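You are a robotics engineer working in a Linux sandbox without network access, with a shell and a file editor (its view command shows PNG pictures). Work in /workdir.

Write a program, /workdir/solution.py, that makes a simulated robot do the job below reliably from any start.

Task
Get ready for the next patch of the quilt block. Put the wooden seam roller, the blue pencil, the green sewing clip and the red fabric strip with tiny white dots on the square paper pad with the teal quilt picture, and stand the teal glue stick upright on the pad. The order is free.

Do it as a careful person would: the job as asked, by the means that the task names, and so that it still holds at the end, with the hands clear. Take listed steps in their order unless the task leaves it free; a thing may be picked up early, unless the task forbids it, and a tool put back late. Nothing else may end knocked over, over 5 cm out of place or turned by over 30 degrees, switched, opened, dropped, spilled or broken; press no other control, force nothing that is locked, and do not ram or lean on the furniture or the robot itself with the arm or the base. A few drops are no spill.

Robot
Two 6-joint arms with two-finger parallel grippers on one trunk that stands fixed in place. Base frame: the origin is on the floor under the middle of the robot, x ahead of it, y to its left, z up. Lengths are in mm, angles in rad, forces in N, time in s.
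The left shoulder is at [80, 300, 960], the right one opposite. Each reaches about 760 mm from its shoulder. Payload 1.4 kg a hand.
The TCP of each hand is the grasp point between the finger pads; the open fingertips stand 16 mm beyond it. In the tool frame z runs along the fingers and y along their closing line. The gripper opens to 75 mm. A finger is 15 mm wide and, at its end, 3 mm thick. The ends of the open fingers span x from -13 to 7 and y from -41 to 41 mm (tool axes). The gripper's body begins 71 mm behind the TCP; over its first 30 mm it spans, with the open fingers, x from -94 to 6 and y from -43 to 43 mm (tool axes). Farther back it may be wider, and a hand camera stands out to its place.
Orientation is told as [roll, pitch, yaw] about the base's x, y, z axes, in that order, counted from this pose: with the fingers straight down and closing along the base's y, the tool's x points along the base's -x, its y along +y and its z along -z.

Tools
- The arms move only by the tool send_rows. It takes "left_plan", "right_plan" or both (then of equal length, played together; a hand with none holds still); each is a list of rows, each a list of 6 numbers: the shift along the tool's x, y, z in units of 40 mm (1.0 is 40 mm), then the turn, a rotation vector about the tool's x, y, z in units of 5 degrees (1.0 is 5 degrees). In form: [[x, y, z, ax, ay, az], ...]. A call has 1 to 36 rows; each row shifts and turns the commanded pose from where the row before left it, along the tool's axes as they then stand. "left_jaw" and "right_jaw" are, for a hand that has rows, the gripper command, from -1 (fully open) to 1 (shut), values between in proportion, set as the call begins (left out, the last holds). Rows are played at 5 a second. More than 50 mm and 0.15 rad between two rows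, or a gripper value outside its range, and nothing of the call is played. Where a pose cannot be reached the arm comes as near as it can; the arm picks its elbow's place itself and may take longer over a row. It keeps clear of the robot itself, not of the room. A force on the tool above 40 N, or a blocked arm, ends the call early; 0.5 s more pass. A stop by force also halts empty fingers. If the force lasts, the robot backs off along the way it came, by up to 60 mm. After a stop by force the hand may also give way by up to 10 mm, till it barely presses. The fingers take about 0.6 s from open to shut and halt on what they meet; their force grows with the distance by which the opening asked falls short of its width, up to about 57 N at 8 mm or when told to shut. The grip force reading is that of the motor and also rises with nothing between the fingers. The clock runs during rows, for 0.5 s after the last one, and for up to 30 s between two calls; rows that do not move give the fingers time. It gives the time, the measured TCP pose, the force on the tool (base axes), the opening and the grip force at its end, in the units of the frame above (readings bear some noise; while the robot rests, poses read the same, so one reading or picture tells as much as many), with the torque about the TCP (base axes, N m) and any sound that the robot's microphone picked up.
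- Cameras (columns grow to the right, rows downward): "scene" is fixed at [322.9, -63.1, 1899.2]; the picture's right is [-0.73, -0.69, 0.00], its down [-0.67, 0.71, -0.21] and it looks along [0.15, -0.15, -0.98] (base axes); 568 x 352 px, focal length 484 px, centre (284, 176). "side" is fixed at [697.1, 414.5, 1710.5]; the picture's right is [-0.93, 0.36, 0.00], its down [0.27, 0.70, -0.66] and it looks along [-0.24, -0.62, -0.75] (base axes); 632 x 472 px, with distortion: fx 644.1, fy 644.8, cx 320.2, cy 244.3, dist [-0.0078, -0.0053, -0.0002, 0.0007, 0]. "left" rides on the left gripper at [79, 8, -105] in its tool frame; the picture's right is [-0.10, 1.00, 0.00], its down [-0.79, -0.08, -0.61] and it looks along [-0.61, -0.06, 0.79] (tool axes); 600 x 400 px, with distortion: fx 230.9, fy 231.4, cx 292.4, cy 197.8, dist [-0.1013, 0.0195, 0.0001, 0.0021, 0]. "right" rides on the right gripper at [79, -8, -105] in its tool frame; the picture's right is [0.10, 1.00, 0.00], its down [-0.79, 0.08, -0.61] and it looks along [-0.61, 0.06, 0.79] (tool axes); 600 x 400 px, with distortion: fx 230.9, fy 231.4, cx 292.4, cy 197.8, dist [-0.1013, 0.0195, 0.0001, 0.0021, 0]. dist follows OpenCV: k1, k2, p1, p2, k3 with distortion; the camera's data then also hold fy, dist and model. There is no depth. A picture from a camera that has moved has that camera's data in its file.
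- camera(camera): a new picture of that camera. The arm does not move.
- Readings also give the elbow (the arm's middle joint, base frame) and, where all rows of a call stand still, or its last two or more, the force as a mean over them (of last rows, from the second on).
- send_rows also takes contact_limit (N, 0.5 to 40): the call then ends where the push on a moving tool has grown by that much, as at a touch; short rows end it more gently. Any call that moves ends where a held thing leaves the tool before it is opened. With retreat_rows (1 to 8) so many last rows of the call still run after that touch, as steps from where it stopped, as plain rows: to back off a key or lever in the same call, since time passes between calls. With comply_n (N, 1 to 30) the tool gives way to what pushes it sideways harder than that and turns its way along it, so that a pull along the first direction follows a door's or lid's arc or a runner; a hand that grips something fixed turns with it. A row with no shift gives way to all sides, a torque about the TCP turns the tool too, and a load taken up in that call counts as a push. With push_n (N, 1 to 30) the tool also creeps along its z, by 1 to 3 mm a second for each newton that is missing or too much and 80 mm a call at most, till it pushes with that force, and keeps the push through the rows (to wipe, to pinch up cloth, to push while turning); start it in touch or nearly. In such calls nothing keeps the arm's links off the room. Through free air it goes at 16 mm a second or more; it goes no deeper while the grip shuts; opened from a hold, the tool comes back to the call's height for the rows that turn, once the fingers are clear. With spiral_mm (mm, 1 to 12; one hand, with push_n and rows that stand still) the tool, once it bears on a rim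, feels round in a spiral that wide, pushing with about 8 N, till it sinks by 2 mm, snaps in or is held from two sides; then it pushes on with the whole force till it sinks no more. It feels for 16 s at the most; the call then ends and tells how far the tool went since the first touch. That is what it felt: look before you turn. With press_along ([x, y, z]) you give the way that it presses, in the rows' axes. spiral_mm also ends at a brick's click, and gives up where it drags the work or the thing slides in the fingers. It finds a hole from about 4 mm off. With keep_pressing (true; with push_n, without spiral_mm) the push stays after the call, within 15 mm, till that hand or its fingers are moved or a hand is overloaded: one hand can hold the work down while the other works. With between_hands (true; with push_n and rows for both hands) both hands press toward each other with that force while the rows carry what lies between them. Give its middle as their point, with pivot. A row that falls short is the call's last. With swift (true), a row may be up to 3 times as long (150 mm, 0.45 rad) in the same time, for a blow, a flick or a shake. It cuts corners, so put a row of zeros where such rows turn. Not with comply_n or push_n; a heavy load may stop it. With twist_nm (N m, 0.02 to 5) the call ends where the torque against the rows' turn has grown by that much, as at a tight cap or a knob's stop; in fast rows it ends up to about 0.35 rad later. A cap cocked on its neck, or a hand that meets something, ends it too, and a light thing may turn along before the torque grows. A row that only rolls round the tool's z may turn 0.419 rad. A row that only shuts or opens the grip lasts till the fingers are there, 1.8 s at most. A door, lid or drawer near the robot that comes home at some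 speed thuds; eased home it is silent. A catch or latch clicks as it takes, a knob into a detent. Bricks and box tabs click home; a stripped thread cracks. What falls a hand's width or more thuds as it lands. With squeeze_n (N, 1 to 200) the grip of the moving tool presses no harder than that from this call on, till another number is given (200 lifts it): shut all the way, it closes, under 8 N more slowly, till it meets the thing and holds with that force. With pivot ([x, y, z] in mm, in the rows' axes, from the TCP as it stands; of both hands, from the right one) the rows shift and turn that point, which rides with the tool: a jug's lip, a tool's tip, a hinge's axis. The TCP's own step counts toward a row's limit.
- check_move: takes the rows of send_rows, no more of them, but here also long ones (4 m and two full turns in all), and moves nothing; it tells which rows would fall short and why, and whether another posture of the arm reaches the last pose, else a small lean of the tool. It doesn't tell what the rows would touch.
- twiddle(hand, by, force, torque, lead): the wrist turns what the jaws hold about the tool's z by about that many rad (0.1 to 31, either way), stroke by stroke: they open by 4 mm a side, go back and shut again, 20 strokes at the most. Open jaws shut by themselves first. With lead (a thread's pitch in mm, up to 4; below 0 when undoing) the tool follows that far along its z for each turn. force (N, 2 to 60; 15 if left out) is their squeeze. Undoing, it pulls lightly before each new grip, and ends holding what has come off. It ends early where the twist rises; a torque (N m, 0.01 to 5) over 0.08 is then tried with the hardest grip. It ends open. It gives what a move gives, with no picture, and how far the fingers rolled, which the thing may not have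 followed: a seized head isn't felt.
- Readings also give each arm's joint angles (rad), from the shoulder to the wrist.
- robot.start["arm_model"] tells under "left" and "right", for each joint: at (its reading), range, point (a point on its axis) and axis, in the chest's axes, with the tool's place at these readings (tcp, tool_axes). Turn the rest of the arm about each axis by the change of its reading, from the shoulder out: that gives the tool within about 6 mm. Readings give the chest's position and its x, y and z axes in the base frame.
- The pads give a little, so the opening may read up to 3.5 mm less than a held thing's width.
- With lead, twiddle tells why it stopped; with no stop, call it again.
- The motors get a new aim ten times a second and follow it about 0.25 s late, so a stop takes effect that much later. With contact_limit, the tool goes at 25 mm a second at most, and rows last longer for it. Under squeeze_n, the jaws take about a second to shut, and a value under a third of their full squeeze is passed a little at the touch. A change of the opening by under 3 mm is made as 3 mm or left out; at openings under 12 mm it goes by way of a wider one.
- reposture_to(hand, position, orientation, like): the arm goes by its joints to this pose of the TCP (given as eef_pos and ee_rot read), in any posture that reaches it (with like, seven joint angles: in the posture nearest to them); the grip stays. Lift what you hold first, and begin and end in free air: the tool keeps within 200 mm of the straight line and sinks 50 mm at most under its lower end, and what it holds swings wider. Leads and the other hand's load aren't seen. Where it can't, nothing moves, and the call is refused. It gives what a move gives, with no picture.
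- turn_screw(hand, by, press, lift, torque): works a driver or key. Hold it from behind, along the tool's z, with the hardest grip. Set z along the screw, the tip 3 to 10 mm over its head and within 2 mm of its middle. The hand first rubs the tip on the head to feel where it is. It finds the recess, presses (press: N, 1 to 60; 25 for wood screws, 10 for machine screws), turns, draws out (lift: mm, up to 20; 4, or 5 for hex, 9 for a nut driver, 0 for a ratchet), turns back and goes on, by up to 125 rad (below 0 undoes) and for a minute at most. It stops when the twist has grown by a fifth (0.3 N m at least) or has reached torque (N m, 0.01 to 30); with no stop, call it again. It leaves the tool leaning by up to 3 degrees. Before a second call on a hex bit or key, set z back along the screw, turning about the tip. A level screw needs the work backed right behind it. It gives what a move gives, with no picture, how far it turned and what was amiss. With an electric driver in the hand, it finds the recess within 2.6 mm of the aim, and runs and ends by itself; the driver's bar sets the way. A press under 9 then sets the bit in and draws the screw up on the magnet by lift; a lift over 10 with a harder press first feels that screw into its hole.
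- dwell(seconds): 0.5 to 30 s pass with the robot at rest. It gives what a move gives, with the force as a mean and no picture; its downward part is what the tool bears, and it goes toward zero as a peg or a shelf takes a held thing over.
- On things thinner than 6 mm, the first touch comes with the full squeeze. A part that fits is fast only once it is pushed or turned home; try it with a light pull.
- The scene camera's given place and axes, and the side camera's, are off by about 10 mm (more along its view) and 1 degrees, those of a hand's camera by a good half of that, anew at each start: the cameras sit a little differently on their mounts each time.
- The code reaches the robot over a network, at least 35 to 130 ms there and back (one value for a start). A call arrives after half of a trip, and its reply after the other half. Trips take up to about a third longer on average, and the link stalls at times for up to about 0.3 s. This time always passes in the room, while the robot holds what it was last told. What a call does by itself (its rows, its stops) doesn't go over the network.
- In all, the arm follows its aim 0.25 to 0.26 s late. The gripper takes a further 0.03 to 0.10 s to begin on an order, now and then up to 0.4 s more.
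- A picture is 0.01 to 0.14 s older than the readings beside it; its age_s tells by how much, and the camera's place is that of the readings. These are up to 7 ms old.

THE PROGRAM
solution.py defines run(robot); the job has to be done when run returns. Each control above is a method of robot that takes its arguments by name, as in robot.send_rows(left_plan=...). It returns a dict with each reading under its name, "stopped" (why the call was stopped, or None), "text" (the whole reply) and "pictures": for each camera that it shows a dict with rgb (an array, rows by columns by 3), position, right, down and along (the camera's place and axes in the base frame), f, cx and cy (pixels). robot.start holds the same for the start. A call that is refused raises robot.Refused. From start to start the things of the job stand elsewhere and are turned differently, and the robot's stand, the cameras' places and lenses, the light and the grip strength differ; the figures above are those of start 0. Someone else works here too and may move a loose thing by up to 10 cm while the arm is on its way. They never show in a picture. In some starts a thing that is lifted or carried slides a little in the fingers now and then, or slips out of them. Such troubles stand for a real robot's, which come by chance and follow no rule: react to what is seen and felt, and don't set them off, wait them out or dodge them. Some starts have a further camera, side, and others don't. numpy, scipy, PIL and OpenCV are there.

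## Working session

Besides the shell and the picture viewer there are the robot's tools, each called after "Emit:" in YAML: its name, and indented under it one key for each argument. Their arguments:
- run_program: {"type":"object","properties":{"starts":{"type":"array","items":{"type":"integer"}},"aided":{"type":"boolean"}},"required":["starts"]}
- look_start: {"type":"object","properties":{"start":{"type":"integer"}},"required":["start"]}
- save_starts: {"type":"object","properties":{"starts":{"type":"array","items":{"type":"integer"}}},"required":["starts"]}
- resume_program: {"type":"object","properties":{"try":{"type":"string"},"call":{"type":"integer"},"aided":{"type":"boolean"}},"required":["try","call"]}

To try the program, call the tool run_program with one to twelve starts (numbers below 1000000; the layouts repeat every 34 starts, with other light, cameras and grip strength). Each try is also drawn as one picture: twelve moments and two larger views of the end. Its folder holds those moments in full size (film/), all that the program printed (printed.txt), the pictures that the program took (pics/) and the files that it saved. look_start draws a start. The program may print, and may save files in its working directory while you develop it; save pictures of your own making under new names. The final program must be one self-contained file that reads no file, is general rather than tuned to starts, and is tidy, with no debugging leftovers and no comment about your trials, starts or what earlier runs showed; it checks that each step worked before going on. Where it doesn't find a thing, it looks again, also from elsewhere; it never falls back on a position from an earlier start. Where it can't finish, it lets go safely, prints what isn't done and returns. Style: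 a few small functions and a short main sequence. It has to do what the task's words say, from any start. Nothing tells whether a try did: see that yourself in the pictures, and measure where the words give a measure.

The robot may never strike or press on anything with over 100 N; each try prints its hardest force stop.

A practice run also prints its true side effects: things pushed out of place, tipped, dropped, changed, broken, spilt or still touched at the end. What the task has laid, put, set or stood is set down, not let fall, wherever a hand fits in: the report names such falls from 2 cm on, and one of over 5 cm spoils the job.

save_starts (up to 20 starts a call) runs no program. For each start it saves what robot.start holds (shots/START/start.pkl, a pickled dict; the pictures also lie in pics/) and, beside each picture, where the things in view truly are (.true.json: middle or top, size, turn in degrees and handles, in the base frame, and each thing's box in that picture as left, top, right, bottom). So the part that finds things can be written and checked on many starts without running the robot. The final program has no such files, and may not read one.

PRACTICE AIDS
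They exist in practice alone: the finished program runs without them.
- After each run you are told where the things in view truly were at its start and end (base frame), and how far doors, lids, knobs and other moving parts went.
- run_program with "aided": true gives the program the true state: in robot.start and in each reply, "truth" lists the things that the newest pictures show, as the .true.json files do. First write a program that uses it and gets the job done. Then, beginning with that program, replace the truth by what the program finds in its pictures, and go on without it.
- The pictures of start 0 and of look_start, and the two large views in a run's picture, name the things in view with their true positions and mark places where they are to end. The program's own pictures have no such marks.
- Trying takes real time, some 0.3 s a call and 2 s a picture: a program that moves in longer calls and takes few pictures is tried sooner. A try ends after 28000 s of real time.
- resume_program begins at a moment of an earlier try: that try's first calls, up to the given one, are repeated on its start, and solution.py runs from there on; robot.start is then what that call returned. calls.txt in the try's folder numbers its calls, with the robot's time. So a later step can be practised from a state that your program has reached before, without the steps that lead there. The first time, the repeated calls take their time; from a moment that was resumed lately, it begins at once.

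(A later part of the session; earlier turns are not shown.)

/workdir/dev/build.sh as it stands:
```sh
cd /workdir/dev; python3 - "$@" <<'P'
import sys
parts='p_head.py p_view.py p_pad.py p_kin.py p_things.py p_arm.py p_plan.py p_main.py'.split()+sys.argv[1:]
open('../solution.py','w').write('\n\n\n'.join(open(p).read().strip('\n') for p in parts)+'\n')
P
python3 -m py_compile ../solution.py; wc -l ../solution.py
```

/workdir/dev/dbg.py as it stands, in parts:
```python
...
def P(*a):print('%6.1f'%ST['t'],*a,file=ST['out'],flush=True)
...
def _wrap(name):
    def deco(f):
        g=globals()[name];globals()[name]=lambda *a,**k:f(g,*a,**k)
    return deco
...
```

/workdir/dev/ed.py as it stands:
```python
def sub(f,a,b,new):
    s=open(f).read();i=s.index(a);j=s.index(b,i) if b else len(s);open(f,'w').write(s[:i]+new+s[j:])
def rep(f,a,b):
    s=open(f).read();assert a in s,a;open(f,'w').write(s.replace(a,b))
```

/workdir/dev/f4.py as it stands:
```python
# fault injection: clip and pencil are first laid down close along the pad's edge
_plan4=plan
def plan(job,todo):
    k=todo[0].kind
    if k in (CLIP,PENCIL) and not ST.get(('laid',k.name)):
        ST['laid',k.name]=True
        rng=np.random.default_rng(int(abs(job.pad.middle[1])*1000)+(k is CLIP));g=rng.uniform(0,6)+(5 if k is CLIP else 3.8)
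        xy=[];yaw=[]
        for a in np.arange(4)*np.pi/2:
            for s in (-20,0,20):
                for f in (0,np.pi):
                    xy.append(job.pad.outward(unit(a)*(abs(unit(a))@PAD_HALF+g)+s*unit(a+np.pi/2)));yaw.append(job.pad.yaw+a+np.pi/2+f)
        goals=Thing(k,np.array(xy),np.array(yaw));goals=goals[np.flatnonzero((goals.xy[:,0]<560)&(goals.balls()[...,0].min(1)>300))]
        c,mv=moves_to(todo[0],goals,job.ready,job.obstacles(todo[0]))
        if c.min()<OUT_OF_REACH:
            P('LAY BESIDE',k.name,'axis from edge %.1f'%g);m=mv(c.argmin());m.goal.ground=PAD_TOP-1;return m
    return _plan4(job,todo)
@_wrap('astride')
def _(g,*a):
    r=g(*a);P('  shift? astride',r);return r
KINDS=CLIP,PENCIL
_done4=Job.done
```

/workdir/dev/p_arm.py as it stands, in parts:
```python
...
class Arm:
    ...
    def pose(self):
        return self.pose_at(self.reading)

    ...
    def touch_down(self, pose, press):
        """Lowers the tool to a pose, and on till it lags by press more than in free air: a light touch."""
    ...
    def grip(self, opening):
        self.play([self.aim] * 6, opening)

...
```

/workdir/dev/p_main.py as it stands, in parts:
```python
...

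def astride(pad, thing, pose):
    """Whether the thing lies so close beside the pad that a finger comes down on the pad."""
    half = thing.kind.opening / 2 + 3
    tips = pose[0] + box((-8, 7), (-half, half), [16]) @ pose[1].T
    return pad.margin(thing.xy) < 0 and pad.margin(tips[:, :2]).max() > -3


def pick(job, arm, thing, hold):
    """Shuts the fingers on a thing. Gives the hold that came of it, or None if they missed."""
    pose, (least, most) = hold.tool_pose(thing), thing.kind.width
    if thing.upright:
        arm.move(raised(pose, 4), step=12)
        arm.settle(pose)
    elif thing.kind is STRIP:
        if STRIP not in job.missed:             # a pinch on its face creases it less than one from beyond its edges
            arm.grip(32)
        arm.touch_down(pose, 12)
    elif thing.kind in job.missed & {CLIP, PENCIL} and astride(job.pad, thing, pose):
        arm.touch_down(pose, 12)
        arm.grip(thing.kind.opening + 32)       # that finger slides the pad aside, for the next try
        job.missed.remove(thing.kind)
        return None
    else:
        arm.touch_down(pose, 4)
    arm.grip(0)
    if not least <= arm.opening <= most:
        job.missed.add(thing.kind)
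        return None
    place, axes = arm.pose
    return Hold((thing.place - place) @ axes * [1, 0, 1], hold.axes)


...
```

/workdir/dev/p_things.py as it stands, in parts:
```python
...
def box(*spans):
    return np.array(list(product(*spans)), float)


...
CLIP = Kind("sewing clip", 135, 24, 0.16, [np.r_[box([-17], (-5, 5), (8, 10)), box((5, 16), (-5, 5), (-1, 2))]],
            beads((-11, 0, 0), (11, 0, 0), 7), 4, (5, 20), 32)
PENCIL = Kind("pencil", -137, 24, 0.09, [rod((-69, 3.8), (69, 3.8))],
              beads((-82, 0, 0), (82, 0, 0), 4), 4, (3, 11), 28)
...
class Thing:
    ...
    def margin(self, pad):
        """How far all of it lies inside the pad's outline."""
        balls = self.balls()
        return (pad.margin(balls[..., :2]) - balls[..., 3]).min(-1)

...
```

Emit:
run_program:
  starts: [71,74,77,79,81,82]
  aided: true

```text
start 71: the program ran to its end; ended at 332 s after 157 calls; force stops 0; side effects: none; picture: runs/022_start71/film.png
truly, at the start (base frame, mm): dotted fabric strip middle [539.0, -26.0, 902.0], its own corners [[490.0, -2.0, 900.0], [496.0, -38.0, 900.0], [588.0, -48.0, 900.0], [582.0, -11.0, 900.0]], 100% lying open; foundation paper pad middle [404.0, 202.0, 903.0], turned -136.0 degrees; seam roller middle [458.0, 429.0, 911.0], turned -178.0 degrees; pencil middle [416.0, -177.0, 904.0], turned 158.0 degrees; sewing clip middle [374.0, -86.0, 904.0], turned -48.0 degrees; glue stick middle [610.0, 120.0, 942.0], turned -90.0 degrees; seam roller wheel middle [396.0, 427.0, 915.0], turned to 9.5 degrees (shut 0.0, open 360.0); glue stick cap middle [610.0, 120.0, 982.0], turned -90.0 degrees; spare bobbin middle [628.0, -487.0, 912.0], turned -90.0 degrees; green clip jaw middle [375.0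, -87.0, 908.0], turned to -0.0 degrees (shut 0.0, open 36.0); wound bobbin middle [628.0, -523.0, 912.0], turned -90.0 degrees; wound bobbin middle [668.0, -487.0, 912.0], turned -90.0 degrees
truly, at the end (base frame, mm): dotted fabric strip middle [539.0, -26.0, 902.0], its own corners [[490.0, -2.0, 900.0], [496.0, -38.0, 900.0], [588.0, -48.0, 900.0], [582.0, -11.0, 900.0]], 100% lying open; foundation paper pad middle [406.0, 210.0, 903.0], turned -136.0 degrees; seam roller middle [458.0, 429.0, 911.0], turned -178.0 degrees; pencil middle [408.0, 210.0, 911.0], turned 178.0 degrees; sewing clip middle [377.0, 169.0, 911.0], turned -1.0 degrees; glue stick middle [610.0, 120.0, 942.0], turned -90.0 degrees; seam roller wheel middle [396.0, 427.0, 915.0], turned to 9.5 degrees (shut 0.0, open 360.0); iron cord middle [619.0, 615.0, 921.0]; wound bobbin middle [628.0, -523.0, 912.0], turned -90.0 degrees; spare bobbin middle [628.0, -487.0, 912.0], turned -90.0 degrees; spare bobbin middle [668.0, -523.0, 912.0], turned -90.0 degrees; green clip jaw middle [379.0, 169.0, 915.0], turned to -0.0 degrees (shut 0.0, open 36.0); wound bobbin middle [668.0, -487.0, 912.0], turned -90.0 degrees
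truly, parts that move: seam roller wheel turns from 0 (shut) to 360 (open) degrees: 9.5 at the start, 9.5 to 9.5 on the way, 9.5 at the end; green clip jaw turns from 0 (shut) to 36 (open) degrees: -0 at the start, -0 to 0.3 on the way, -0 at the end; iron heat dial turns from 0 (shut) to 210 (open) degrees: 0 at the start, 0 to 0 on the way, 0 at the end; sewing machine power switch turns from -14 (shut) to 14 (open) degrees: 14 at the start, 14 to 14 on the way, 14 at the end; speed slider slides from 0 (shut) to 40 (open) mm: 0 at the start, 0 to 0 on the way, 0 at the end
All five things are on the pad.
sim 332 s, real 245 s

start 74: the program ran to its end; ended at 459 s after 217 calls; force stops 0; side effects: none; picture: runs/022_start74/film.png
truly, at the start (base frame, mm): dotted fabric strip middle [539.0, -26.0, 902.0], its own corners [[490.0, -2.0, 900.0], [496.0, -38.0, 900.0], [588.0, -48.0, 900.0], [582.0, -11.0, 900.0]], 100% lying open; foundation paper pad middle [404.0, 190.0, 903.0], turned 49.0 degrees; seam roller middle [491.0, 430.0, 911.0], turned 175.0 degrees; pencil middle [371.0, -118.0, 904.0], turned 28.0 degrees; sewing clip middle [421.0, -38.0, 904.0], turned 67.0 degrees; glue stick middle [610.0, 120.0, 942.0], turned -90.0 degrees; seam roller wheel middle [429.0, 436.0, 915.0], turned to 9.5 degrees (shut 0.0, open 360.0); glue stick cap middle [610.0, 120.0, 982.0], turned -90.0 degrees; green clip jaw middle [421.0, -37.0, 908.0], turned to -0.0 degrees (shut 0.0, open 36.0); spare bobbin middle [628.0, -487.0, 912.0], turned -90.0 degrees; wound bobbin middle [628.0, -523.0, 912.0], turned -90.0 degrees; wound bobbin middle [668.0, -487.0, 912.0], turned -90.0 degrees
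truly, at the end (base frame, mm): dotted fabric strip middle [539.0, -26.0, 902.0], its own corners [[490.0, -2.0, 900.0], [496.0, -38.0, 900.0], [588.0, -48.0, 900.0], [582.0, -11.0, 900.0]], 100% lying open; foundation paper pad middle [399.0, 195.0, 903.0], turned 49.0 degrees; seam roller middle [491.0, 430.0, 911.0], turned 175.0 degrees; pencil middle [408.0, 207.0, 911.0], turned -86.0 degrees; sewing clip middle [460.0, 181.0, 911.0], turned -70.0 degrees; glue stick middle [610.0, 120.0, 942.0], turned -90.0 degrees; seam roller wheel middle [429.0, 436.0, 915.0], turned to 9.5 degrees (shut 0.0, open 360.0); iron cord middle [619.0, 615.0, 921.0]; wound bobbin middle [628.0, -523.0, 912.0], turned -90.0 degrees; spare bobbin middle [628.0, -487.0, 912.0], turned -90.0 degrees
truly, parts that move: seam roller wheel turns from 0 (shut) to 360 (open) degrees: 9.5 at the start, 9.5 to 9.5 on the way, 9.5 at the end; green clip jaw turns from 0 (shut) to 36 (open) degrees: -0 at the start, -0 to -0 on the way, -0 at the end; iron heat dial turns from 0 (shut) to 210 (open) degrees: 0 at the start, 0 to 0 on the way, 0 at the end; sewing machine power switch turns from -14 (shut) to 14 (open) degrees: 14 at the start, 14 to 14 on the way, 14 at the end; speed slider slides from 0 (shut) to 40 (open) mm: 0 at the start, 0 to 0 on the way, 0 at the end; stitch length dial turns from -60 (shut) to 60 (open) degrees: -60 at the start, -60 to -60 on the way, -60 at the end; thread tension dial turns from -90 (shut) to 90 (open) degrees: -0 at the start, -0 to -0 on the way, -0 at the end
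All five things are on the pad.
sim 459 s, real 331 s

start 77: the program ran to its end; ended at 403 s after 208 calls; force stops 0; side effects: none; picture: runs/022_start77/film.png
truly, at the start (base frame, mm): dotted fabric strip middle [539.0, -26.0, 902.0], its own corners [[490.0, -2.0, 900.0], [496.0, -38.0, 900.0], [588.0, -48.0, 900.0], [582.0, -11.0, 900.0]], 100% lying open; foundation paper pad middle [430.0, 134.0, 903.0], turned 3.0 degrees; seam roller middle [448.0, 350.0, 911.0], turned -99.0 degrees; pencil middle [381.0, -56.0, 904.0], turned 169.0 degrees; sewing clip middle [413.0, -151.0, 904.0], turned -168.0 degrees; glue stick middle [610.0, 120.0, 942.0], turned -90.0 degrees; seam roller wheel middle [437.0, 288.0, 915.0], turned to 9.5 degrees (shut 0.0, open 360.0); glue stick cap middle [610.0, 120.0, 982.0], turned -90.0 degrees; green clip jaw middle [412.0, -151.0, 908.0], turned to -0.0 degrees (shut 0.0, open 36.0); bobbin tray middle [670.0, -505.0, 908.0], turned -90.0 degrees
truly, at the end (base frame, mm): dotted fabric strip middle [539.0, -26.0, 902.0], its own corners [[490.0, -2.0, 900.0], [496.0, -38.0, 900.0], [588.0, -48.0, 900.0], [582.0, -11.0, 900.0]], 100% lying open; foundation paper pad middle [446.0, 137.0, 903.0], turned 1.0 degrees; seam roller middle [447.0, 360.0, 911.0], turned -98.0 degrees; pencil middle [449.0, 237.0, 904.0], turned -178.0 degrees; sewing clip middle [451.0, 187.0, 911.0], turned 128.0 degrees; glue stick middle [610.0, 120.0, 942.0], turned -90.0 degrees; seam roller wheel middle [438.0, 299.0, 915.0], turned to -0.0 degrees (shut 0.0, open 360.0); iron cord middle [619.0, 615.0, 921.0]; wound bobbin middle [628.0, -523.0, 912.0], turned -90.0 degrees; spare bobbin middle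 [628.0, -487.0, 912.0], turned -90.0 degrees; spare bobbin middle [668.0, -523.0, 912.0], turned -90.0 degrees
truly, parts that move: seam roller wheel turns from 0 (shut) to 360 (open) degrees: 9.5 at the start, -0.3 to 9.5 on the way, -0 at the end; green clip jaw turns from 0 (shut) to 36 (open) degrees: -0 at the start, -0 to 0.1 on the way, -0 at the end; iron heat dial turns from 0 (shut) to 210 (open) degrees: 0 at the start, 0 to 0 on the way, 0 at the end; iron steam button slides from 0 (shut) to 4 (open) mm: -0 at the start, -0 to -0 on the way, -0 at the end; iron spray button slides from 0 (shut) to 4 (open) mm: -0 at the start, -0 to -0 on the way, -0 at the end
Not set down on the pad: pencil
sim 402 s, real 298 s

start 79: the program ran to its end; ended at 451 s after 212 calls; force stops 0; side effects: none; picture: runs/022_start79/film.png
truly, at the start (base frame, mm): dotted fabric strip middle [539.0, -176.0, 902.0], its own corners [[490.0, -152.0, 900.0], [496.0, -188.0, 900.0], [588.0, -198.0, 900.0], [582.0, -161.0, 900.0]], 100% lying open; foundation paper pad middle [465.0, -7.0, 903.0], turned -94.0 degrees; seam roller middle [454.0, 197.0, 911.0], turned 116.0 degrees; pencil middle [488.0, -328.0, 904.0], turned -94.0 degrees; sewing clip middle [381.0, -289.0, 904.0], turned 172.0 degrees; glue stick middle [610.0, -30.0, 942.0], turned -90.0 degrees; seam roller wheel middle [427.0, 252.0, 915.0], turned to 9.5 degrees (shut 0.0, open 360.0); green clip jaw middle [380.0, -289.0, 908.0], turned to -0.0 degrees (shut 0.0, open 36.0); iron cord middle [619.0, 465.0, 921.0]; spare bobbin middle [628.0, -637.0, 912.0], turned -90.0 degrees
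truly, at the end (base frame, mm): dotted fabric strip middle [539.0, -176.0, 902.0], its own corners [[490.0, -152.0, 900.0], [496.0, -188.0, 900.0], [588.0, -198.0, 900.0], [582.0, -161.0, 900.0]], 100% lying open; foundation paper pad middle [469.0, 17.0, 903.0], turned -94.0 degrees; seam roller middle [454.0, 197.0, 911.0], turned 116.0 degrees; pencil middle [435.0, -82.0, 904.0], turned -4.0 degrees; sewing clip middle [427.0, -35.0, 911.0], turned -138.0 degrees; glue stick middle [610.0, -30.0, 942.0], turned -90.0 degrees; seam roller wheel middle [427.0, 252.0, 915.0], turned to 9.5 degrees (shut 0.0, open 360.0); spare bobbin middle [628.0, -637.0, 912.0], turned -90.0 degrees; wound bobbin middle [628.0, -673.0, 912.0], turned -90.0 degrees; iron cord middle [619.0, 465.0, 921.0]
truly, parts that move: seam roller wheel turns from 0 (shut) to 360 (open) degrees: 9.5 at the start, 9.5 to 9.5 on the way, 9.5 at the end; green clip jaw turns from 0 (shut) to 36 (open) degrees: -0 at the start, -0 to -0 on the way, -0 at the end; iron heat dial turns from 0 (shut) to 210 (open) degrees: 0 at the start, 0 to 0 on the way, 0 at the end; iron steam button slides from 0 (shut) to 4 (open) mm: -0 at the start, -0 to -0 on the way, -0 at the end; thread tension dial turns from -90 (shut) to 90 (open) degrees: -0 at the start, -0 to -0 on the way, -0 at the end; presser foot lever turns from 0 (shut) to 50 (open) degrees: 49.4 at the start, 49.4 to 49.4 on the way, 49.4 at the end; sewing machine power switch turns from -14 (shut) to 14 (open) degrees: 14 at the start, 14 to 14 on the way, 14 at the end; bobbin cover slides from 0 (shut) to 45 (open) mm: 0 at the start, 0 to 0 on the way, 0 at the end
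Not set down on the pad: pencil
sim 451 s, real 313 s

start 81: the program ran to its end; ended at 454 s after 215 calls; force stops 0; side effects: clip tipped; picture: runs/022_start81/film.png
truly, at the start (base frame, mm): dotted fabric strip middle [539.0, -26.0, 902.0], its own corners [[490.0, -2.0, 900.0], [496.0, -38.0, 900.0], [588.0, -48.0, 900.0], [582.0, -11.0, 900.0]], 100% lying open; foundation paper pad middle [403.0, 135.0, 903.0], turned -5.0 degrees; seam roller middle [488.0, 381.0, 911.0], turned -60.0 degrees; pencil middle [363.0, -149.0, 904.0], turned -111.0 degrees; sewing clip middle [386.0, -36.0, 904.0], turned 149.0 degrees; glue stick middle [610.0, 120.0, 942.0], turned -90.0 degrees; seam roller wheel middle [519.0, 327.0, 915.0], turned to 9.5 degrees (shut 0.0, open 360.0); glue stick cap middle [610.0, 120.0, 982.0], turned -90.0 degrees; green clip jaw middle [385.0, -35.0, 908.0], turned to -0.0 degrees (shut 0.0, open 36.0); spare bobbin middle [628.0, -487.0, 912.0], turned -90.0 degrees; wound bobbin middle [668.0, -487.0, 912.0], turned -90.0 degrees; spare bobbin middle [668.0, -523.0, 912.0], turned -90.0 degrees; bobbin tray middle [670.0, -505.0, 908.0], turned -90.0 degrees
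truly, at the end (base frame, mm): dotted fabric strip middle [539.0, -26.0, 902.0], its own corners [[490.0, -2.0, 900.0], [496.0, -38.0, 900.0], [588.0, -48.0, 900.0], [582.0, -11.0, 900.0]], 100% lying open; foundation paper pad middle [418.0, 135.0, 903.0], turned -3.0 degrees; seam roller middle [488.0, 381.0, 911.0], turned -60.0 degrees; pencil middle [415.0, 133.0, 911.0], turned 117.0 degrees; sewing clip middle [464.0, 115.0, 913.0], turned 167.0 degrees; glue stick middle [610.0, 120.0, 942.0], turned -90.0 degrees; seam roller wheel middle [519.0, 327.0, 915.0], turned to 9.5 degrees (shut 0.0, open 360.0); iron cord middle [619.0, 615.0, 921.0]; wound bobbin middle [628.0, -523.0, 912.0], turned -90.0 degrees; spare bobbin middle [628.0, -487.0, 912.0], turned -90.0 degrees; spare bobbin middle [668.0, -523.0, 912.0], turned -90.0 degrees; wound bobbin middle [668.0, -487.0, 912.0], turned -90.0 degrees
truly, parts that move: seam roller wheel turns from 0 (shut) to 360 (open) degrees: 9.5 at the start, 9.5 to 9.5 on the way, 9.5 at the end; green clip jaw turns from 0 (shut) to 36 (open) degrees: -0 at the start, -0 to 15.6 on the way, -0 at the end; iron heat dial turns from 0 (shut) to 210 (open) degrees: 0 at the start, 0 to 0 on the way, 0 at the end; sewing machine power switch turns from -14 (shut) to 14 (open) degrees: 14 at the start, 14 to 14 on the way, 14 at the end; speed slider slides from 0 (shut) to 40 (open) mm: 0 at the start, 0 to 0 on the way, 0 at the end; iron steam button slides from 0 (shut) to 4 (open) mm: -0 at the start, -0 to -0 on the way, -0 at the end; bobbin cover slides from 0 (shut) to 45 (open) mm: 0 at the start, 0 to 0 on the way, 0 at the end
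All five things are on the pad.
sim 454 s, real 335 s

start 82: the program ran to its end; ended at 456 s after 238 calls; force stops 0; side effects: clip tipped; picture: runs/022_start82/film.png
truly, at the start (base frame, mm): dotted fabric strip middle [589.0, 124.0, 902.0], its own corners [[540.0, 148.0, 900.0], [546.0, 112.0, 900.0], [638.0, 102.0, 900.0], [632.0, 139.0, 900.0]], 100% lying open; foundation paper pad middle [515.0, 265.0, 903.0], turned 97.0 degrees; seam roller middle [540.0, 399.0, 911.0], turned 179.0 degrees; pencil middle [570.0, 1.0, 905.0], turned -4.0 degrees; sewing clip middle [410.0, 23.0, 904.0], turned -77.0 degrees; glue stick middle [660.0, 270.0, 942.0], turned -90.0 degrees; seam roller wheel middle [478.0, 399.0, 915.0], turned to 9.5 degrees (shut 0.0, open 360.0); green clip jaw middle [410.0, 22.0, 908.0], turned to -0.0 degrees (shut 0.0, open 36.0); glue stick cap middle [660.0, 270.0, 982.0], turned -90.0 degrees; spare bobbin middle [678.0, -337.0, 912.0], turned -90.0 degrees; wound bobbin middle [678.0, -373.0, 912.0], turned -90.0 degrees; wound bobbin middle [718.0, -337.0, 912.0], turned -90.0 degrees; bobbin tray middle [720.0, -355.0, 908.0], turned -90.0 degrees; spare bobbin middle [718.0, -373.0, 912.0], turned -90.0 degrees
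truly, at the end (base frame, mm): dotted fabric strip middle [589.0, 124.0, 902.0], its own corners [[540.0, 148.0, 900.0], [546.0, 112.0, 900.0], [638.0, 102.0, 900.0], [632.0, 139.0, 900.0]], 100% lying open; foundation paper pad middle [519.0, 261.0, 903.0], turned 95.0 degrees; seam roller middle [535.0, 421.0, 911.0], turned -174.0 degrees; pencil middle [516.0, 258.0, 911.0], turned 35.0 degrees; sewing clip middle [474.0, 296.0, 913.0], turned 12.0 degrees; glue stick middle [660.0, 270.0, 942.0], turned -90.0 degrees; seam roller wheel middle [473.0, 414.0, 915.0], turned to 26.1 degrees (shut 0.0, open 360.0); green clip jaw middle [474.0, 300.0, 913.0], turned to -0.0 degrees (shut 0.0, open 36.0)
truly, parts that move: seam roller wheel turns from 0 (shut) to 360 (open) degrees: 9.5 at the start, 9.5 to 26.1 on the way, 26.1 at the end; green clip jaw turns from 0 (shut) to 36 (open) degrees: -0 at the start, -0 to 1.2 on the way, -0 at the end; iron heat dial turns from 0 (shut) to 210 (open) degrees: 0 at the start, 0 to 0 on the way, 0 at the end; sewing machine power switch turns from -14 (shut) to 14 (open) degrees: 14 at the start, 14 to 14 on the way, 14 at the end; stitch length dial turns from -60 (shut) to 60 (open) degrees: -60 at the start, -60 to -60 on the way, -60 at the end; iron steam button slides from 0 (shut) to 4 (open) mm: -0 at the start, -0 to -0 on the way, -0 at the end; thread tension dial turns from -90 (shut) to 90 (open) degrees: -0 at the start, -0 to -0 on the way, -0 at the end; presser foot lever turns from 0 (shut) to 50 (open) degrees: 49.4 at the start, 49.4 to 49.4 on the way, 49.4 at the end
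All five things are on the pad.
sim 456 s, real 318 s
```

```bash
cd /workdir/runs; for s in 71 74 77 79 81 82; do echo == $s; grep -E "LAY|shift|pick w|touch err|PAD MOVED" 022_start$s/dbg.txt | cut -c1-90 | awk '/LAY/{n=3;print;next} n>0{n--;next} {print}' | sed -E 's/level.*//; s/  +/ /g' | tr '\n' ';' | sed 's/;[ 0-9.]*LAY/\nLAY/g'; echo; done
```

```text
== 71
 102.0 LAY BESIDE sewing clip axis from edge 8.5; 152.0 PAD MOVED [3.6 2.2] 0.09313235909053899; 167.5 touch err [0.3 0.1 8. ] lag [-0.9 -0.9 15.4] ; 169.5 pick w 10.5 57.8 [ 3.2 -0. 7.4]; 183.1 touch err [ 1.7 -0.3 -0.5] lag [-0.2 -0.4 5.3] 
LAY BESIDE pencil axis from edge 8.4; 249.0 PAD MOVED [-4.8 7. ] -0.5397049835385899; 266.8 touch err [0.4 0.1 8.2] lag [-0. 1.6 9.8] ; 268.9 pick w 0.0 39.8 None; 298.1 shift? astride False; 304.8 touch err [ 1.3 -1.2 1.9] lag [ 0.4 -0.8 5.1] ; 306.7 pick w 5.5 58.3 [ 1.2 -0. 1.1]; 319.0 touch err [ 3.2 -1.3 -0. ] lag [ 3.6 -1.4 6.9] ;
== 74
 91.0 LAY BESIDE sewing clip axis from edge 10.4; 143.5 PAD MOVED [-5. 4.9] -0.5333850924895117; 162.1 touch err [0.7 0.4 2.8] lag [ 0.2 -1.9 11.9] ; 164.5 pick w 11.0 58.7 [2.4 0. 1.9]; 186.1 touch err [ 0.5 -0.2 -0.6] lag [ 0.2 -0.5 5. ] 
LAY BESIDE pencil axis from edge 5.6; 249.8 PAD MOVED [-7.4 6.5] -0.06848436850612613; 270.2 touch err [-0.7 0.3 9.4] lag [-1.5 1.1 13. ] ; 272.2 pick w 0.0 43.5 None; 287.7 PAD MOVED [ 5. -4.6] 0.20071047120664; 301.2 shift? astride True; 308.5 touch err [-0.1 0.8 8.2] lag [ 0.6 0.9 24.3] ; 310.5 pick w 60.0 0.1 None; 346.6 touch err [-0.7 0.4 8.8] lag [-1.8 1.5 16.6] ; 348.6 pick w 0.0 45.2 None; 364.2 PAD MOVED [ 3. -2.6] 0.24991441628934913; 378.2 shift? astride True; 383.3 touch err [-1.1 0. 3.1] lag [-0.4 1.6 9.5] ; 385.3 pick w 60.0 0.1 None; 419.4 touch err [0.5 0.1 3.7] lag [0.8 0.6 2.3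] ; 421.6 pick w 5.4 59.2 [2.3 0. 2.9]; 443.4 touch err [ 1. -0.1 -2.9] lag [ 0.9 -1.4 7.8] ;
== 77
 88.0 LAY BESIDE sewing clip axis from edge 9.0; 132.5 PAD MOVED [0.6 7.8] -0.1699298332336457; 152.0 touch err [ 0.4 -0.6 8.8] lag [ 0. -2.7 14.5] ; 153.9 pick w 11.2 57.0 [ 4.9 -0. 7.6]; 167.7 touch err [-0.3 0.4 -0.5] lag [ 0.5 0.3 -0.8] ; 180.8 PAD MOVED [ 1.5 -6.6] 0.4134638265481415
LAY BESIDE pencil axis from edge 7.0; 243.3 touch err [0.4 0.7 6.9] lag [ 0.8 0.3 10.7] ; 245.3 pick w 0.0 41.3 None; 258.2 PAD MOVED [ 1.7 -2.9] -0.47169440439390825; 267.4 shift? astride True; 272.4 touch err [0.2 0.3 6.5] lag [ 1.1 -0. 16.3] ; 274.4 pick w 59.4 0.1 None; 287.1 PAD MOVED [ 5.3 -5.2] -0.7936704707549886; 300.9 touch err [ 0.2 -0.1 7.1] lag [ 1.1 -0.7 8.6] ; 302.9 pick w 0.0 42.3 None; 315.2 PAD MOVED [1.2 4.8] -0.29590989858707817; 324.4 shift? astride True; 329.8 touch err [-0.4 0.4 6.7] lag [ 1.3 -0.2 16.7] ; 331.8 pick w 59.6 0.0 None; 344.3 PAD MOVED [ 3.9 -0.5] -0.34167368039098533; 358.0 touch err [-0.4 0.2 7.2] lag [0.9 0. 8.6] ; 360.0 pick w 0.0 41.9 None; 372.5 PAD MOVED [2. 7.6] -0.08546402300284146; 381.8 shift? astride True; 387.9 touch err [-0.9 0.1 4.6] lag [ 0.3 -1.1 12.5] ; 389.9 pick w 59.9 0.0 None;
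== 79
 100.9 LAY BESIDE sewing clip axis from edge 9.6; 144.5 PAD MOVED [ 2.4 10.8] -0.3772855742048787; 163.8 touch err [0.1 0.1 1.6] lag [0.1 0.3 3.3] ; 165.8 pick w 11.5 54.3 [0.9 0. 1.3]; 178.6 touch err [0.4 0.9 0.5] lag [ 2. -0.7 8.6] 
LAY BESIDE pencil axis from edge 4.5; 246.4 PAD MOVED [ 1.2 10.4] -0.5637505340742988; 262.9 touch err [ 0. -0.1 8.2] lag [1. 1.6 8.3] ; 264.9 pick w 0.0 38.9 None; 279.3 PAD MOVED [-0. 2.2] 0.4872158337737846; 291.2 shift? astride True; 296.4 touch err [-0.4 -0.1 7.3] lag [ 1.2 0.4 17.5] ; 299.0 pick w 59.5 0.1 None; 331.5 touch err [0.6 0.1 8. ] lag [ 3. 1. 11.3] ; 333.5 pick w 0.0 39.5 None; 360.4 shift? astride True; 365.6 touch err [ 0.2 -0. 7.5] lag [ 1.5 0.9 15.8] ; 368.0 pick w 60.2 0.0 None; 399.5 touch err [0.5 0.1 7.9] lag [2.2 0.3 7.3] ; 401.5 pick w 0.0 37.1 None; 428.3 shift? astride True; 433.5 touch err [0.5 0.4 7.4] lag [ 1.7 0. 16. ] ; 435.9 pick w 60.2 0.0 None;
== 81
 98.2 LAY BESIDE sewing clip axis from edge 7.2; 148.6 PAD MOVED [0.6 5.6] -0.07197470285858058; 177.5 touch err [0.2 0.5 2.3] lag [-0.5 -0. 3.6] ; 179.5 pick w 9.9 57.2 [ 1. -0. 2.]; 189.8 touch err [ 0.4 -0.4 -0.6] lag [1. 0. 7.2] ; 203.2 PAD MOVED [-0.9 -5.4] -0.3710296305096487
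LAY BESIDE pencil axis from edge 8.0; 253.9 PAD MOVED [0.1 6.6] 0.33144366508468087; 274.3 touch err [ 2.4 -1.6 8.7] lag [ 0.3 -0.3 13.5] ; 276.2 pick w 0.0 44.6 None; 291.5 PAD MOVED [ 3.4 -3.3] -0.05414949121360828; 305.0 shift? astride True; 312.1 touch err [0.1 0.6 8.3] lag [ 0.9 0.1 20.9] ; 314.2 pick w 60.5 0.1 None; 329.7 PAD MOVED [4.8 0.3] 0.8872120327166759; 349.1 touch err [0.2 0.3 8.7] lag [ 1.9 0.8 11.3] ; 351.1 pick w 0.0 44.0 None; 366.5 PAD MOVED [ 2.4 -4.5] -0.4348949077644898; 380.3 shift? astride True; 387.3 touch err [0.5 0.7 8.5] lag [ 3.8 1.3 20.1] ; 389.3 pick w 60.1 0.1 None; 404.8 PAD MOVED [4.5 0.7] 1.2359412420848208; 423.0 touch err [0.7 0.2 2.7] lag [2.3 1.1 0.6] ; 424.9 pick w 5.2 58.4 [2.9 0. 1.6]; 439.6 touch err [ 0.8 0.2 -0.6] lag [3.3 1.3 2.3] ;
== 82
 107.7 LAY BESIDE sewing clip axis from edge 6.0; 171.0 touch err [ 0.1 0.6 15.4] lag [-0.3 1.9 10.3] ; 173.0 pick w 0.0 39.5 None; 184.8 PAD MOVED [ 0.9 -11.2] -0.032264585092924424; 193.6 shift? astride True; 198.9 touch err [0.4 0.3 6.9] lag [ 0.5 1.5 22.1] ; 201.3 pick w 64.5 0.1 None; 227.8 touch err [0.8 0.5 7.8] lag [-0.3 2.3 6.9] ; 229.8 pick w 9.6 54.6 [4.4 0. 7. ]; 238.6 touch err [ 1.1 -0.8 -0.1] lag [-0.1 1.2 -0.4] 
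LAY BESIDE pencil axis from edge 5.9; 315.2 touch err [0.1 0.5 7.9] lag [-1.1 1.3 7.2] ; 317.2 pick w 0.0 42.2 None; 329.6 PAD MOVED [0.2 6.7] -1.2207258862923545; 338.6 shift? astride True; 343.6 touch err [-1.1 0.9 7. ] lag [-1.3 2.4 15.4] ; 346.1 pick w 60.0 0.0 None; 372.0 touch err [-0.6 0.4 8. ] lag [-2. 2.9 7.5] ; 374.0 pick w 0.0 42.1 None; 386.3 PAD MOVED [1. 2.] 0.12474387837692259; 395.0 shift? astride True; 400.1 touch err [-0.3 1.1 7.3] lag [-1.9 2.4 14.9] ; 402.5 pick w 60.3 0.1 None; 429.1 touch err [0.6 1.8 1.7] lag [-0.7 5.4 -1.5] ; 431.1 pick w 6.0 55.1 [1.7 0. 1.2]; 442.1 touch err [ 1.1 0.6 -0.7] lag [0. 3.9 8. ] ;
```

```bash
cd /workdir/dev; python3 - <<'P'
from ed import *
sub('p_main.py','def astride(','def pick(','''def beside_pad(pose, opening, pad):
    """A pose shifted along the closing line, if a small shift keeps both fingers off the pad."""
    places = pose[0] + np.outer(sorted(range(-13, 14), key=abs), pose[1][:, 1] * [1, 1, 0])
    tips = places[:, None] + box((-8, 7), (-opening / 2 - 3, opening / 2 + 3), [16]) @ pose[1].T
    return places[(pad.margin(tips[..., :2]) < -1.5).all(1).argmax()], pose[1]


''')
sub('p_main.py','    elif thing.kind in job.missed & {CLIP','    else:\n        arm.touch_down(pose, 4)','')
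rep('p_main.py','''    else:
        arm.touch_down(pose, 4)
    arm.grip(0)''','''    elif thing.kind in (CLIP, PENCIL):          # hardly higher than the pad
        arm.touch_down(beside_pad(pose, thing.kind.opening, job.pad), 4)
    else:
        arm.touch_down(pose, 4)
    arm.grip(0)''')
rep('f4.py','rng.uniform(0,6)','rng.uniform(1,8)')
sub('f4.py',"@_wrap('astride')","KINDS=",'''@_wrap('beside_pad')
def _(g,pose,*a):
    r=g(pose,*a);P('  shift %.0f'%np.linalg.norm(r[0]-pose[0]));return r
''')
P
sed -n '/^def beside_pad/,/^def holding/p' p_main.py; sh build.sh dbg.py f4.py
```

```text
def beside_pad(pose, opening, pad):
    """A pose shifted along the closing line, if a small shift keeps both fingers off the pad."""
    places = pose[0] + np.outer(sorted(range(-13, 14), key=abs), pose[1][:, 1] * [1, 1, 0])
    tips = places[:, None] + box((-8, 7), (-opening / 2 - 3, opening / 2 + 3), [16]) @ pose[1].T
    return places[(pad.margin(tips[..., :2]) < -1.5).all(1).argmax()], pose[1]


def pick(job, arm, thing, hold):
    """Shuts the fingers on a thing. Gives the hold that came of it, or None if they missed."""
    pose, (least, most) = hold.tool_pose(thing), thing.kind.width
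    if thing.upright:
        arm.move(raised(pose, 4), step=12)
        arm.settle(pose)
    elif thing.kind is STRIP:
        if STRIP not in job.missed:             # a pinch on its face creases it less than one from beyond its edges
            arm.grip(32)
        arm.touch_down(pose, 12)
    elif thing.kind in (CLIP, PENCIL):          # hardly higher than the pad
        arm.touch_down(beside_pad(pose, thing.kind.opening, job.pad), 4)
    else:
        arm.touch_down(pose, 4)
    arm.grip(0)
    if not least <= arm.opening <= most:
        job.missed.add(thing.kind)
        return None
    place, axes = arm.pose
    return Hold((thing.place - place) @ axes * [1, 0, 1], hold.axes)


def holding(arm, kind):
1299 ../solution.py
```

Emit:
run_program:
  starts: [71,74,77,79,81]
  aided: true

```text
start 71: the program ran to its end; ended at 274 s after 129 calls; force stops 0; side effects: none; picture: runs/023_start71/film.png
truly, at the start (base frame, mm): dotted fabric strip middle [539.0, -26.0, 902.0], its own corners [[490.0, -2.0, 900.0], [496.0, -38.0, 900.0], [588.0, -48.0, 900.0], [582.0, -11.0, 900.0]], 100% lying open; foundation paper pad middle [404.0, 202.0, 903.0], turned -136.0 degrees; seam roller middle [458.0, 429.0, 911.0], turned -178.0 degrees; pencil middle [416.0, -177.0, 904.0], turned 158.0 degrees; sewing clip middle [374.0, -86.0, 904.0], turned -48.0 degrees; glue stick middle [610.0, 120.0, 942.0], turned -90.0 degrees; seam roller wheel middle [396.0, 427.0, 915.0], turned to 9.5 degrees (shut 0.0, open 360.0); glue stick cap middle [610.0, 120.0, 982.0], turned -90.0 degrees; spare bobbin middle [628.0, -487.0, 912.0], turned -90.0 degrees; green clip jaw middle [375.0, -87.0, 908.0], turned to -0.0 degrees (shut 0.0,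 open 36.0); wound bobbin middle [628.0, -523.0, 912.0], turned -90.0 degrees; wound bobbin middle [668.0, -487.0, 912.0], turned -90.0 degrees
truly, at the end (base frame, mm): dotted fabric strip middle [539.0, -26.0, 902.0], its own corners [[490.0, -2.0, 900.0], [496.0, -38.0, 900.0], [588.0, -48.0, 900.0], [582.0, -11.0, 900.0]], 100% lying open; foundation paper pad middle [404.0, 203.0, 903.0], turned -136.0 degrees; seam roller middle [458.0, 429.0, 911.0], turned -178.0 degrees; pencil middle [416.0, 210.0, 911.0], turned -106.0 degrees; sewing clip middle [390.0, 262.0, 911.0], turned -77.0 degrees; glue stick middle [610.0, 120.0, 942.0], turned -90.0 degrees; seam roller wheel middle [396.0, 427.0, 915.0], turned to 9.5 degrees (shut 0.0, open 360.0); green clip jaw middle [391.0, 261.0, 915.0], turned to -0.0 degrees (shut 0.0, open 36.0); iron cord middle [619.0, 615.0, 921.0]; wound bobbin middle [628.0, -523.0, 912.0], turned -90.0 degrees; spare bobbin middle [628.0, -487.0, 912.0], turned -90.0 degrees; spare bobbin middle [668.0, -523.0, 912.0], turned -90.0 degrees; wound bobbin middle [668.0, -487.0, 912.0], turned -90.0 degrees; bobbin tray middle [670.0, -505.0, 908.0], turned -90.0 degrees
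truly, parts that move: seam roller wheel turns from 0 (shut) to 360 (open) degrees: 9.5 at the start, 9.5 to 9.5 on the way, 9.5 at the end; green clip jaw turns from 0 (shut) to 36 (open) degrees: -0 at the start, -0 to 0.3 on the way, -0 at the end; iron heat dial turns from 0 (shut) to 210 (open) degrees: 0 at the start, 0 to 0 on the way, 0 at the end; bobbin cover slides from 0 (shut) to 45 (open) mm: 0 at the start, 0 to 0 on the way, 0 at the end; sewing machine power switch turns from -14 (shut) to 14 (open) degrees: 14 at the start, 14 to 14 on the way, 14 at the end; speed slider slides from 0 (shut) to 40 (open) mm: 0 at the start, 0 to 0 on the way, 0 at the end
All five things are on the pad.
sim 273 s, real 187 s

start 74: the program ran to its end; ended at 308 s after 149 calls; force stops 0; side effects: none; picture: runs/023_start74/film.png
truly, at the start (base frame, mm): dotted fabric strip middle [539.0, -26.0, 902.0], its own corners [[490.0, -2.0, 900.0], [496.0, -38.0, 900.0], [588.0, -48.0, 900.0], [582.0, -11.0, 900.0]], 100% lying open; foundation paper pad middle [404.0, 190.0, 903.0], turned 49.0 degrees; seam roller middle [491.0, 430.0, 911.0], turned 175.0 degrees; pencil middle [371.0, -118.0, 904.0], turned 28.0 degrees; sewing clip middle [421.0, -38.0, 904.0], turned 67.0 degrees; glue stick middle [610.0, 120.0, 942.0], turned -90.0 degrees; seam roller wheel middle [429.0, 436.0, 915.0], turned to 9.5 degrees (shut 0.0, open 360.0); glue stick cap middle [610.0, 120.0, 982.0], turned -90.0 degrees; green clip jaw middle [421.0, -37.0, 908.0], turned to -0.0 degrees (shut 0.0, open 36.0); spare bobbin middle [628.0, -487.0, 912.0], turned -90.0 degrees; wound bobbin middle [628.0, -523.0, 912.0], turned -90.0 degrees; wound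 bobbin middle [668.0, -487.0, 912.0], turned -90.0 degrees
truly, at the end (base frame, mm): dotted fabric strip middle [539.0, -26.0, 902.0], its own corners [[490.0, -2.0, 900.0], [496.0, -38.0, 900.0], [588.0, -48.0, 900.0], [582.0, -11.0, 900.0]], 100% lying open; foundation paper pad middle [398.0, 196.0, 903.0], turned 49.0 degrees; seam roller middle [491.0, 430.0, 911.0], turned 175.0 degrees; pencil middle [396.0, 201.0, 911.0], turned -72.0 degrees; sewing clip middle [454.0, 195.0, 911.0], turned -27.0 degrees; glue stick middle [610.0, 120.0, 942.0], turned -90.0 degrees; seam roller wheel middle [429.0, 436.0, 915.0], turned to 9.5 degrees (shut 0.0, open 360.0); iron cord middle [619.0, 615.0, 921.0]; wound bobbin middle [628.0, -523.0, 912.0], turned -90.0 degrees; spare bobbin middle [628.0, -487.0, 912.0], turned -90.0 degrees
truly, parts that move: seam roller wheel turns from 0 (shut) to 360 (open) degrees: 9.5 at the start, 9.5 to 9.5 on the way, 9.5 at the end; green clip jaw turns from 0 (shut) to 36 (open) degrees: -0 at the start, -0 to -0 on the way, -0 at the end; iron heat dial turns from 0 (shut) to 210 (open) degrees: 0 at the start, 0 to 0 on the way, 0 at the end; sewing machine power switch turns from -14 (shut) to 14 (open) degrees: 14 at the start, 14 to 14 on the way, 14 at the end; speed slider slides from 0 (shut) to 40 (open) mm: 0 at the start, 0 to 0 on the way, 0 at the end; stitch length dial turns from -60 (shut) to 60 (open) degrees: -60 at the start, -60 to -60 on the way, -60 at the end; iron steam button slides from 0 (shut) to 4 (open) mm: -0 at the start, -0 to -0 on the way, -0 at the end
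All five things are on the pad.
sim 308 s, real 206 s

start 77: the program ran to its end; ended at 327 s after 166 calls; force stops 0; side effects: none; picture: runs/023_start77/film.png
truly, at the start (base frame, mm): dotted fabric strip middle [539.0, -26.0, 902.0], its own corners [[490.0, -2.0, 900.0], [496.0, -38.0, 900.0], [588.0, -48.0, 900.0], [582.0, -11.0, 900.0]], 100% lying open; foundation paper pad middle [430.0, 134.0, 903.0], turned 3.0 degrees; seam roller middle [448.0, 350.0, 911.0], turned -99.0 degrees; pencil middle [381.0, -56.0, 904.0], turned 169.0 degrees; sewing clip middle [413.0, -151.0, 904.0], turned -168.0 degrees; glue stick middle [610.0, 120.0, 942.0], turned -90.0 degrees; seam roller wheel middle [437.0, 288.0, 915.0], turned to 9.5 degrees (shut 0.0, open 360.0); glue stick cap middle [610.0, 120.0, 982.0], turned -90.0 degrees; green clip jaw middle [412.0, -151.0, 908.0], turned to -0.0 degrees (shut 0.0, open 36.0); bobbin tray middle [670.0, -505.0, 908.0], turned -90.0 degrees
truly, at the end (base frame, mm): dotted fabric strip middle [539.0, -26.0, 902.0], its own corners [[490.0, -2.0, 900.0], [496.0, -38.0, 900.0], [588.0, -48.0, 900.0], [582.0, -11.0, 900.0]], 100% lying open; foundation paper pad middle [433.0, 152.0, 903.0], turned 3.0 degrees; seam roller middle [445.0, 363.0, 911.0], turned -101.0 degrees; pencil middle [439.0, 153.0, 911.0], turned 137.0 degrees; sewing clip middle [386.0, 160.0, 911.0], turned 121.0 degrees; glue stick middle [610.0, 120.0, 942.0], turned -90.0 degrees; seam roller wheel middle [434.0, 303.0, 915.0], turned to 127.2 degrees (shut 0.0, open 360.0); iron cord middle [619.0, 615.0, 921.0]; wound bobbin middle [628.0, -523.0, 912.0], turned -90.0 degrees; spare bobbin middle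 [628.0, -487.0, 912.0], turned -90.0 degrees; spare bobbin middle [668.0, -523.0, 912.0], turned -90.0 degrees
truly, parts that move: seam roller wheel turns from 0 (shut) to 360 (open) degrees: 9.5 at the start, 9.5 to 127.2 on the way, 127.2 at the end; green clip jaw turns from 0 (shut) to 36 (open) degrees: -0 at the start, -0 to -0 on the way, -0 at the end; iron heat dial turns from 0 (shut) to 210 (open) degrees: 0 at the start, 0 to 0 on the way, 0 at the end; iron steam button slides from 0 (shut) to 4 (open) mm: -0 at the start, -0 to -0 on the way, -0 at the end; iron spray button slides from 0 (shut) to 4 (open) mm: -0 at the start, -0 to -0 on the way, -0 at the end
All five things are on the pad.
sim 327 s, real 221 s

start 79: the program ran to its end; ended at 296 s after 146 calls; force stops 0; side effects: none; picture: runs/023_start79/film.png
truly, at the start (base frame, mm): dotted fabric strip middle [539.0, -176.0, 902.0], its own corners [[490.0, -152.0, 900.0], [496.0, -188.0, 900.0], [588.0, -198.0, 900.0], [582.0, -161.0, 900.0]], 100% lying open; foundation paper pad middle [465.0, -7.0, 903.0], turned -94.0 degrees; seam roller middle [454.0, 197.0, 911.0], turned 116.0 degrees; pencil middle [488.0, -328.0, 904.0], turned -94.0 degrees; sewing clip middle [381.0, -289.0, 904.0], turned 172.0 degrees; glue stick middle [610.0, -30.0, 942.0], turned -90.0 degrees; seam roller wheel middle [427.0, 252.0, 915.0], turned to 9.5 degrees (shut 0.0, open 360.0); green clip jaw middle [380.0, -289.0, 908.0], turned to -0.0 degrees (shut 0.0, open 36.0); iron cord middle [619.0, 465.0, 921.0]; spare bobbin middle [628.0, -637.0, 912.0], turned -90.0 degrees
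truly, at the end (base frame, mm): dotted fabric strip middle [539.0, -176.0, 902.0], its own corners [[490.0, -152.0, 900.0], [496.0, -188.0, 900.0], [588.0, -198.0, 900.0], [582.0, -161.0, 900.0]], 100% lying open; foundation paper pad middle [466.0, -3.0, 903.0], turned -94.0 degrees; seam roller middle [454.0, 197.0, 911.0], turned 116.0 degrees; pencil middle [463.0, 1.0, 911.0], turned 42.0 degrees; sewing clip middle [452.0, -40.0, 911.0], turned -139.0 degrees; glue stick middle [610.0, -30.0, 942.0], turned -90.0 degrees; seam roller wheel middle [427.0, 252.0, 915.0], turned to 9.5 degrees (shut 0.0, open 360.0); spare bobbin middle [628.0, -637.0, 912.0], turned -90.0 degrees; wound bobbin middle [628.0, -673.0, 912.0], turned -90.0 degrees; iron cord middle [619.0, 465.0, 921.0]
truly, parts that move: seam roller wheel turns from 0 (shut) to 360 (open) degrees: 9.5 at the start, 9.5 to 9.5 on the way, 9.5 at the end; green clip jaw turns from 0 (shut) to 36 (open) degrees: -0 at the start, -0 to 0.4 on the way, -0 at the end; iron heat dial turns from 0 (shut) to 210 (open) degrees: 0 at the start, 0 to 0 on the way, 0 at the end; iron steam button slides from 0 (shut) to 4 (open) mm: -0 at the start, -0 to -0 on the way, -0 at the end; thread tension dial turns from -90 (shut) to 90 (open) degrees: -0 at the start, -0 to -0 on the way, -0 at the end; presser foot lever turns from 0 (shut) to 50 (open) degrees: 49.4 at the start, 49.4 to 49.4 on the way, 49.4 at the end; sewing machine power switch turns from -14 (shut) to 14 (open) degrees: 14 at the start, 14 to 14 on the way, 14 at the end; bobbin cover slides from 0 (shut) to 45 (open) mm: 0 at the start, 0 to 0 on the way, 0 at the end
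All five things are on the pad.
sim 296 s, real 207 s

start 81: the program ran to its end; ended at 289 s after 135 calls; force stops 0; side effects: none; picture: runs/023_start81/film.png
truly, at the start (base frame, mm): dotted fabric strip middle [539.0, -26.0, 902.0], its own corners [[490.0, -2.0, 900.0], [496.0, -38.0, 900.0], [588.0, -48.0, 900.0], [582.0, -11.0, 900.0]], 100% lying open; foundation paper pad middle [403.0, 135.0, 903.0], turned -5.0 degrees; seam roller middle [488.0, 381.0, 911.0], turned -60.0 degrees; pencil middle [363.0, -149.0, 904.0], turned -111.0 degrees; sewing clip middle [386.0, -36.0, 904.0], turned 149.0 degrees; glue stick middle [610.0, 120.0, 942.0], turned -90.0 degrees; seam roller wheel middle [519.0, 327.0, 915.0], turned to 9.5 degrees (shut 0.0, open 360.0); glue stick cap middle [610.0, 120.0, 982.0], turned -90.0 degrees; green clip jaw middle [385.0, -35.0, 908.0], turned to -0.0 degrees (shut 0.0, open 36.0); spare bobbin middle [628.0, -487.0, 912.0], turned -90.0 degrees; wound bobbin middle [668.0, -487.0, 912.0], turned -90.0 degrees; spare bobbin middle [668.0, -523.0, 912.0], turned -90.0 degrees; bobbin tray middle [670.0, -505.0, 908.0], turned -90.0 degrees
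truly, at the end (base frame, mm): dotted fabric strip middle [539.0, -26.0, 902.0], its own corners [[490.0, -2.0, 900.0], [496.0, -38.0, 900.0], [588.0, -48.0, 900.0], [582.0, -11.0, 900.0]], 100% lying open; foundation paper pad middle [404.0, 147.0, 903.0], turned -5.0 degrees; seam roller middle [488.0, 381.0, 911.0], turned -60.0 degrees; pencil middle [385.0, 144.0, 911.0], turned -125.0 degrees; sewing clip middle [427.0, 156.0, 911.0], turned -155.0 degrees; glue stick middle [610.0, 120.0, 942.0], turned -90.0 degrees; seam roller wheel middle [519.0, 327.0, 915.0], turned to 9.5 degrees (shut 0.0, open 360.0); wound bobbin middle [628.0, -523.0, 912.0], turned -90.0 degrees; iron cord middle [619.0, 615.0, 921.0]; spare bobbin middle [628.0, -487.0, 912.0], turned -90.0 degrees; spare bobbin middle [668.0, -523.0, 912.0], turned -90.0 degrees; wound bobbin middle [668.0, -487.0, 912.0], turned -90.0 degrees
truly, parts that move: seam roller wheel turns from 0 (shut) to 360 (open) degrees: 9.5 at the start, 9.5 to 9.5 on the way, 9.5 at the end; green clip jaw turns from 0 (shut) to 36 (open) degrees: -0 at the start, -0 to -0 on the way, -0 at the end; iron heat dial turns from 0 (shut) to 210 (open) degrees: 0 at the start, 0 to 0 on the way, 0 at the end; sewing machine power switch turns from -14 (shut) to 14 (open) degrees: 14 at the start, 14 to 14 on the way, 14 at the end; speed slider slides from 0 (shut) to 40 (open) mm: 0 at the start, 0 to 0 on the way, 0 at the end; iron steam button slides from 0 (shut) to 4 (open) mm: -0 at the start, -0 to -0 on the way, -0 at the end
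All five things are on the pad.
sim 288 s, real 195 s
```

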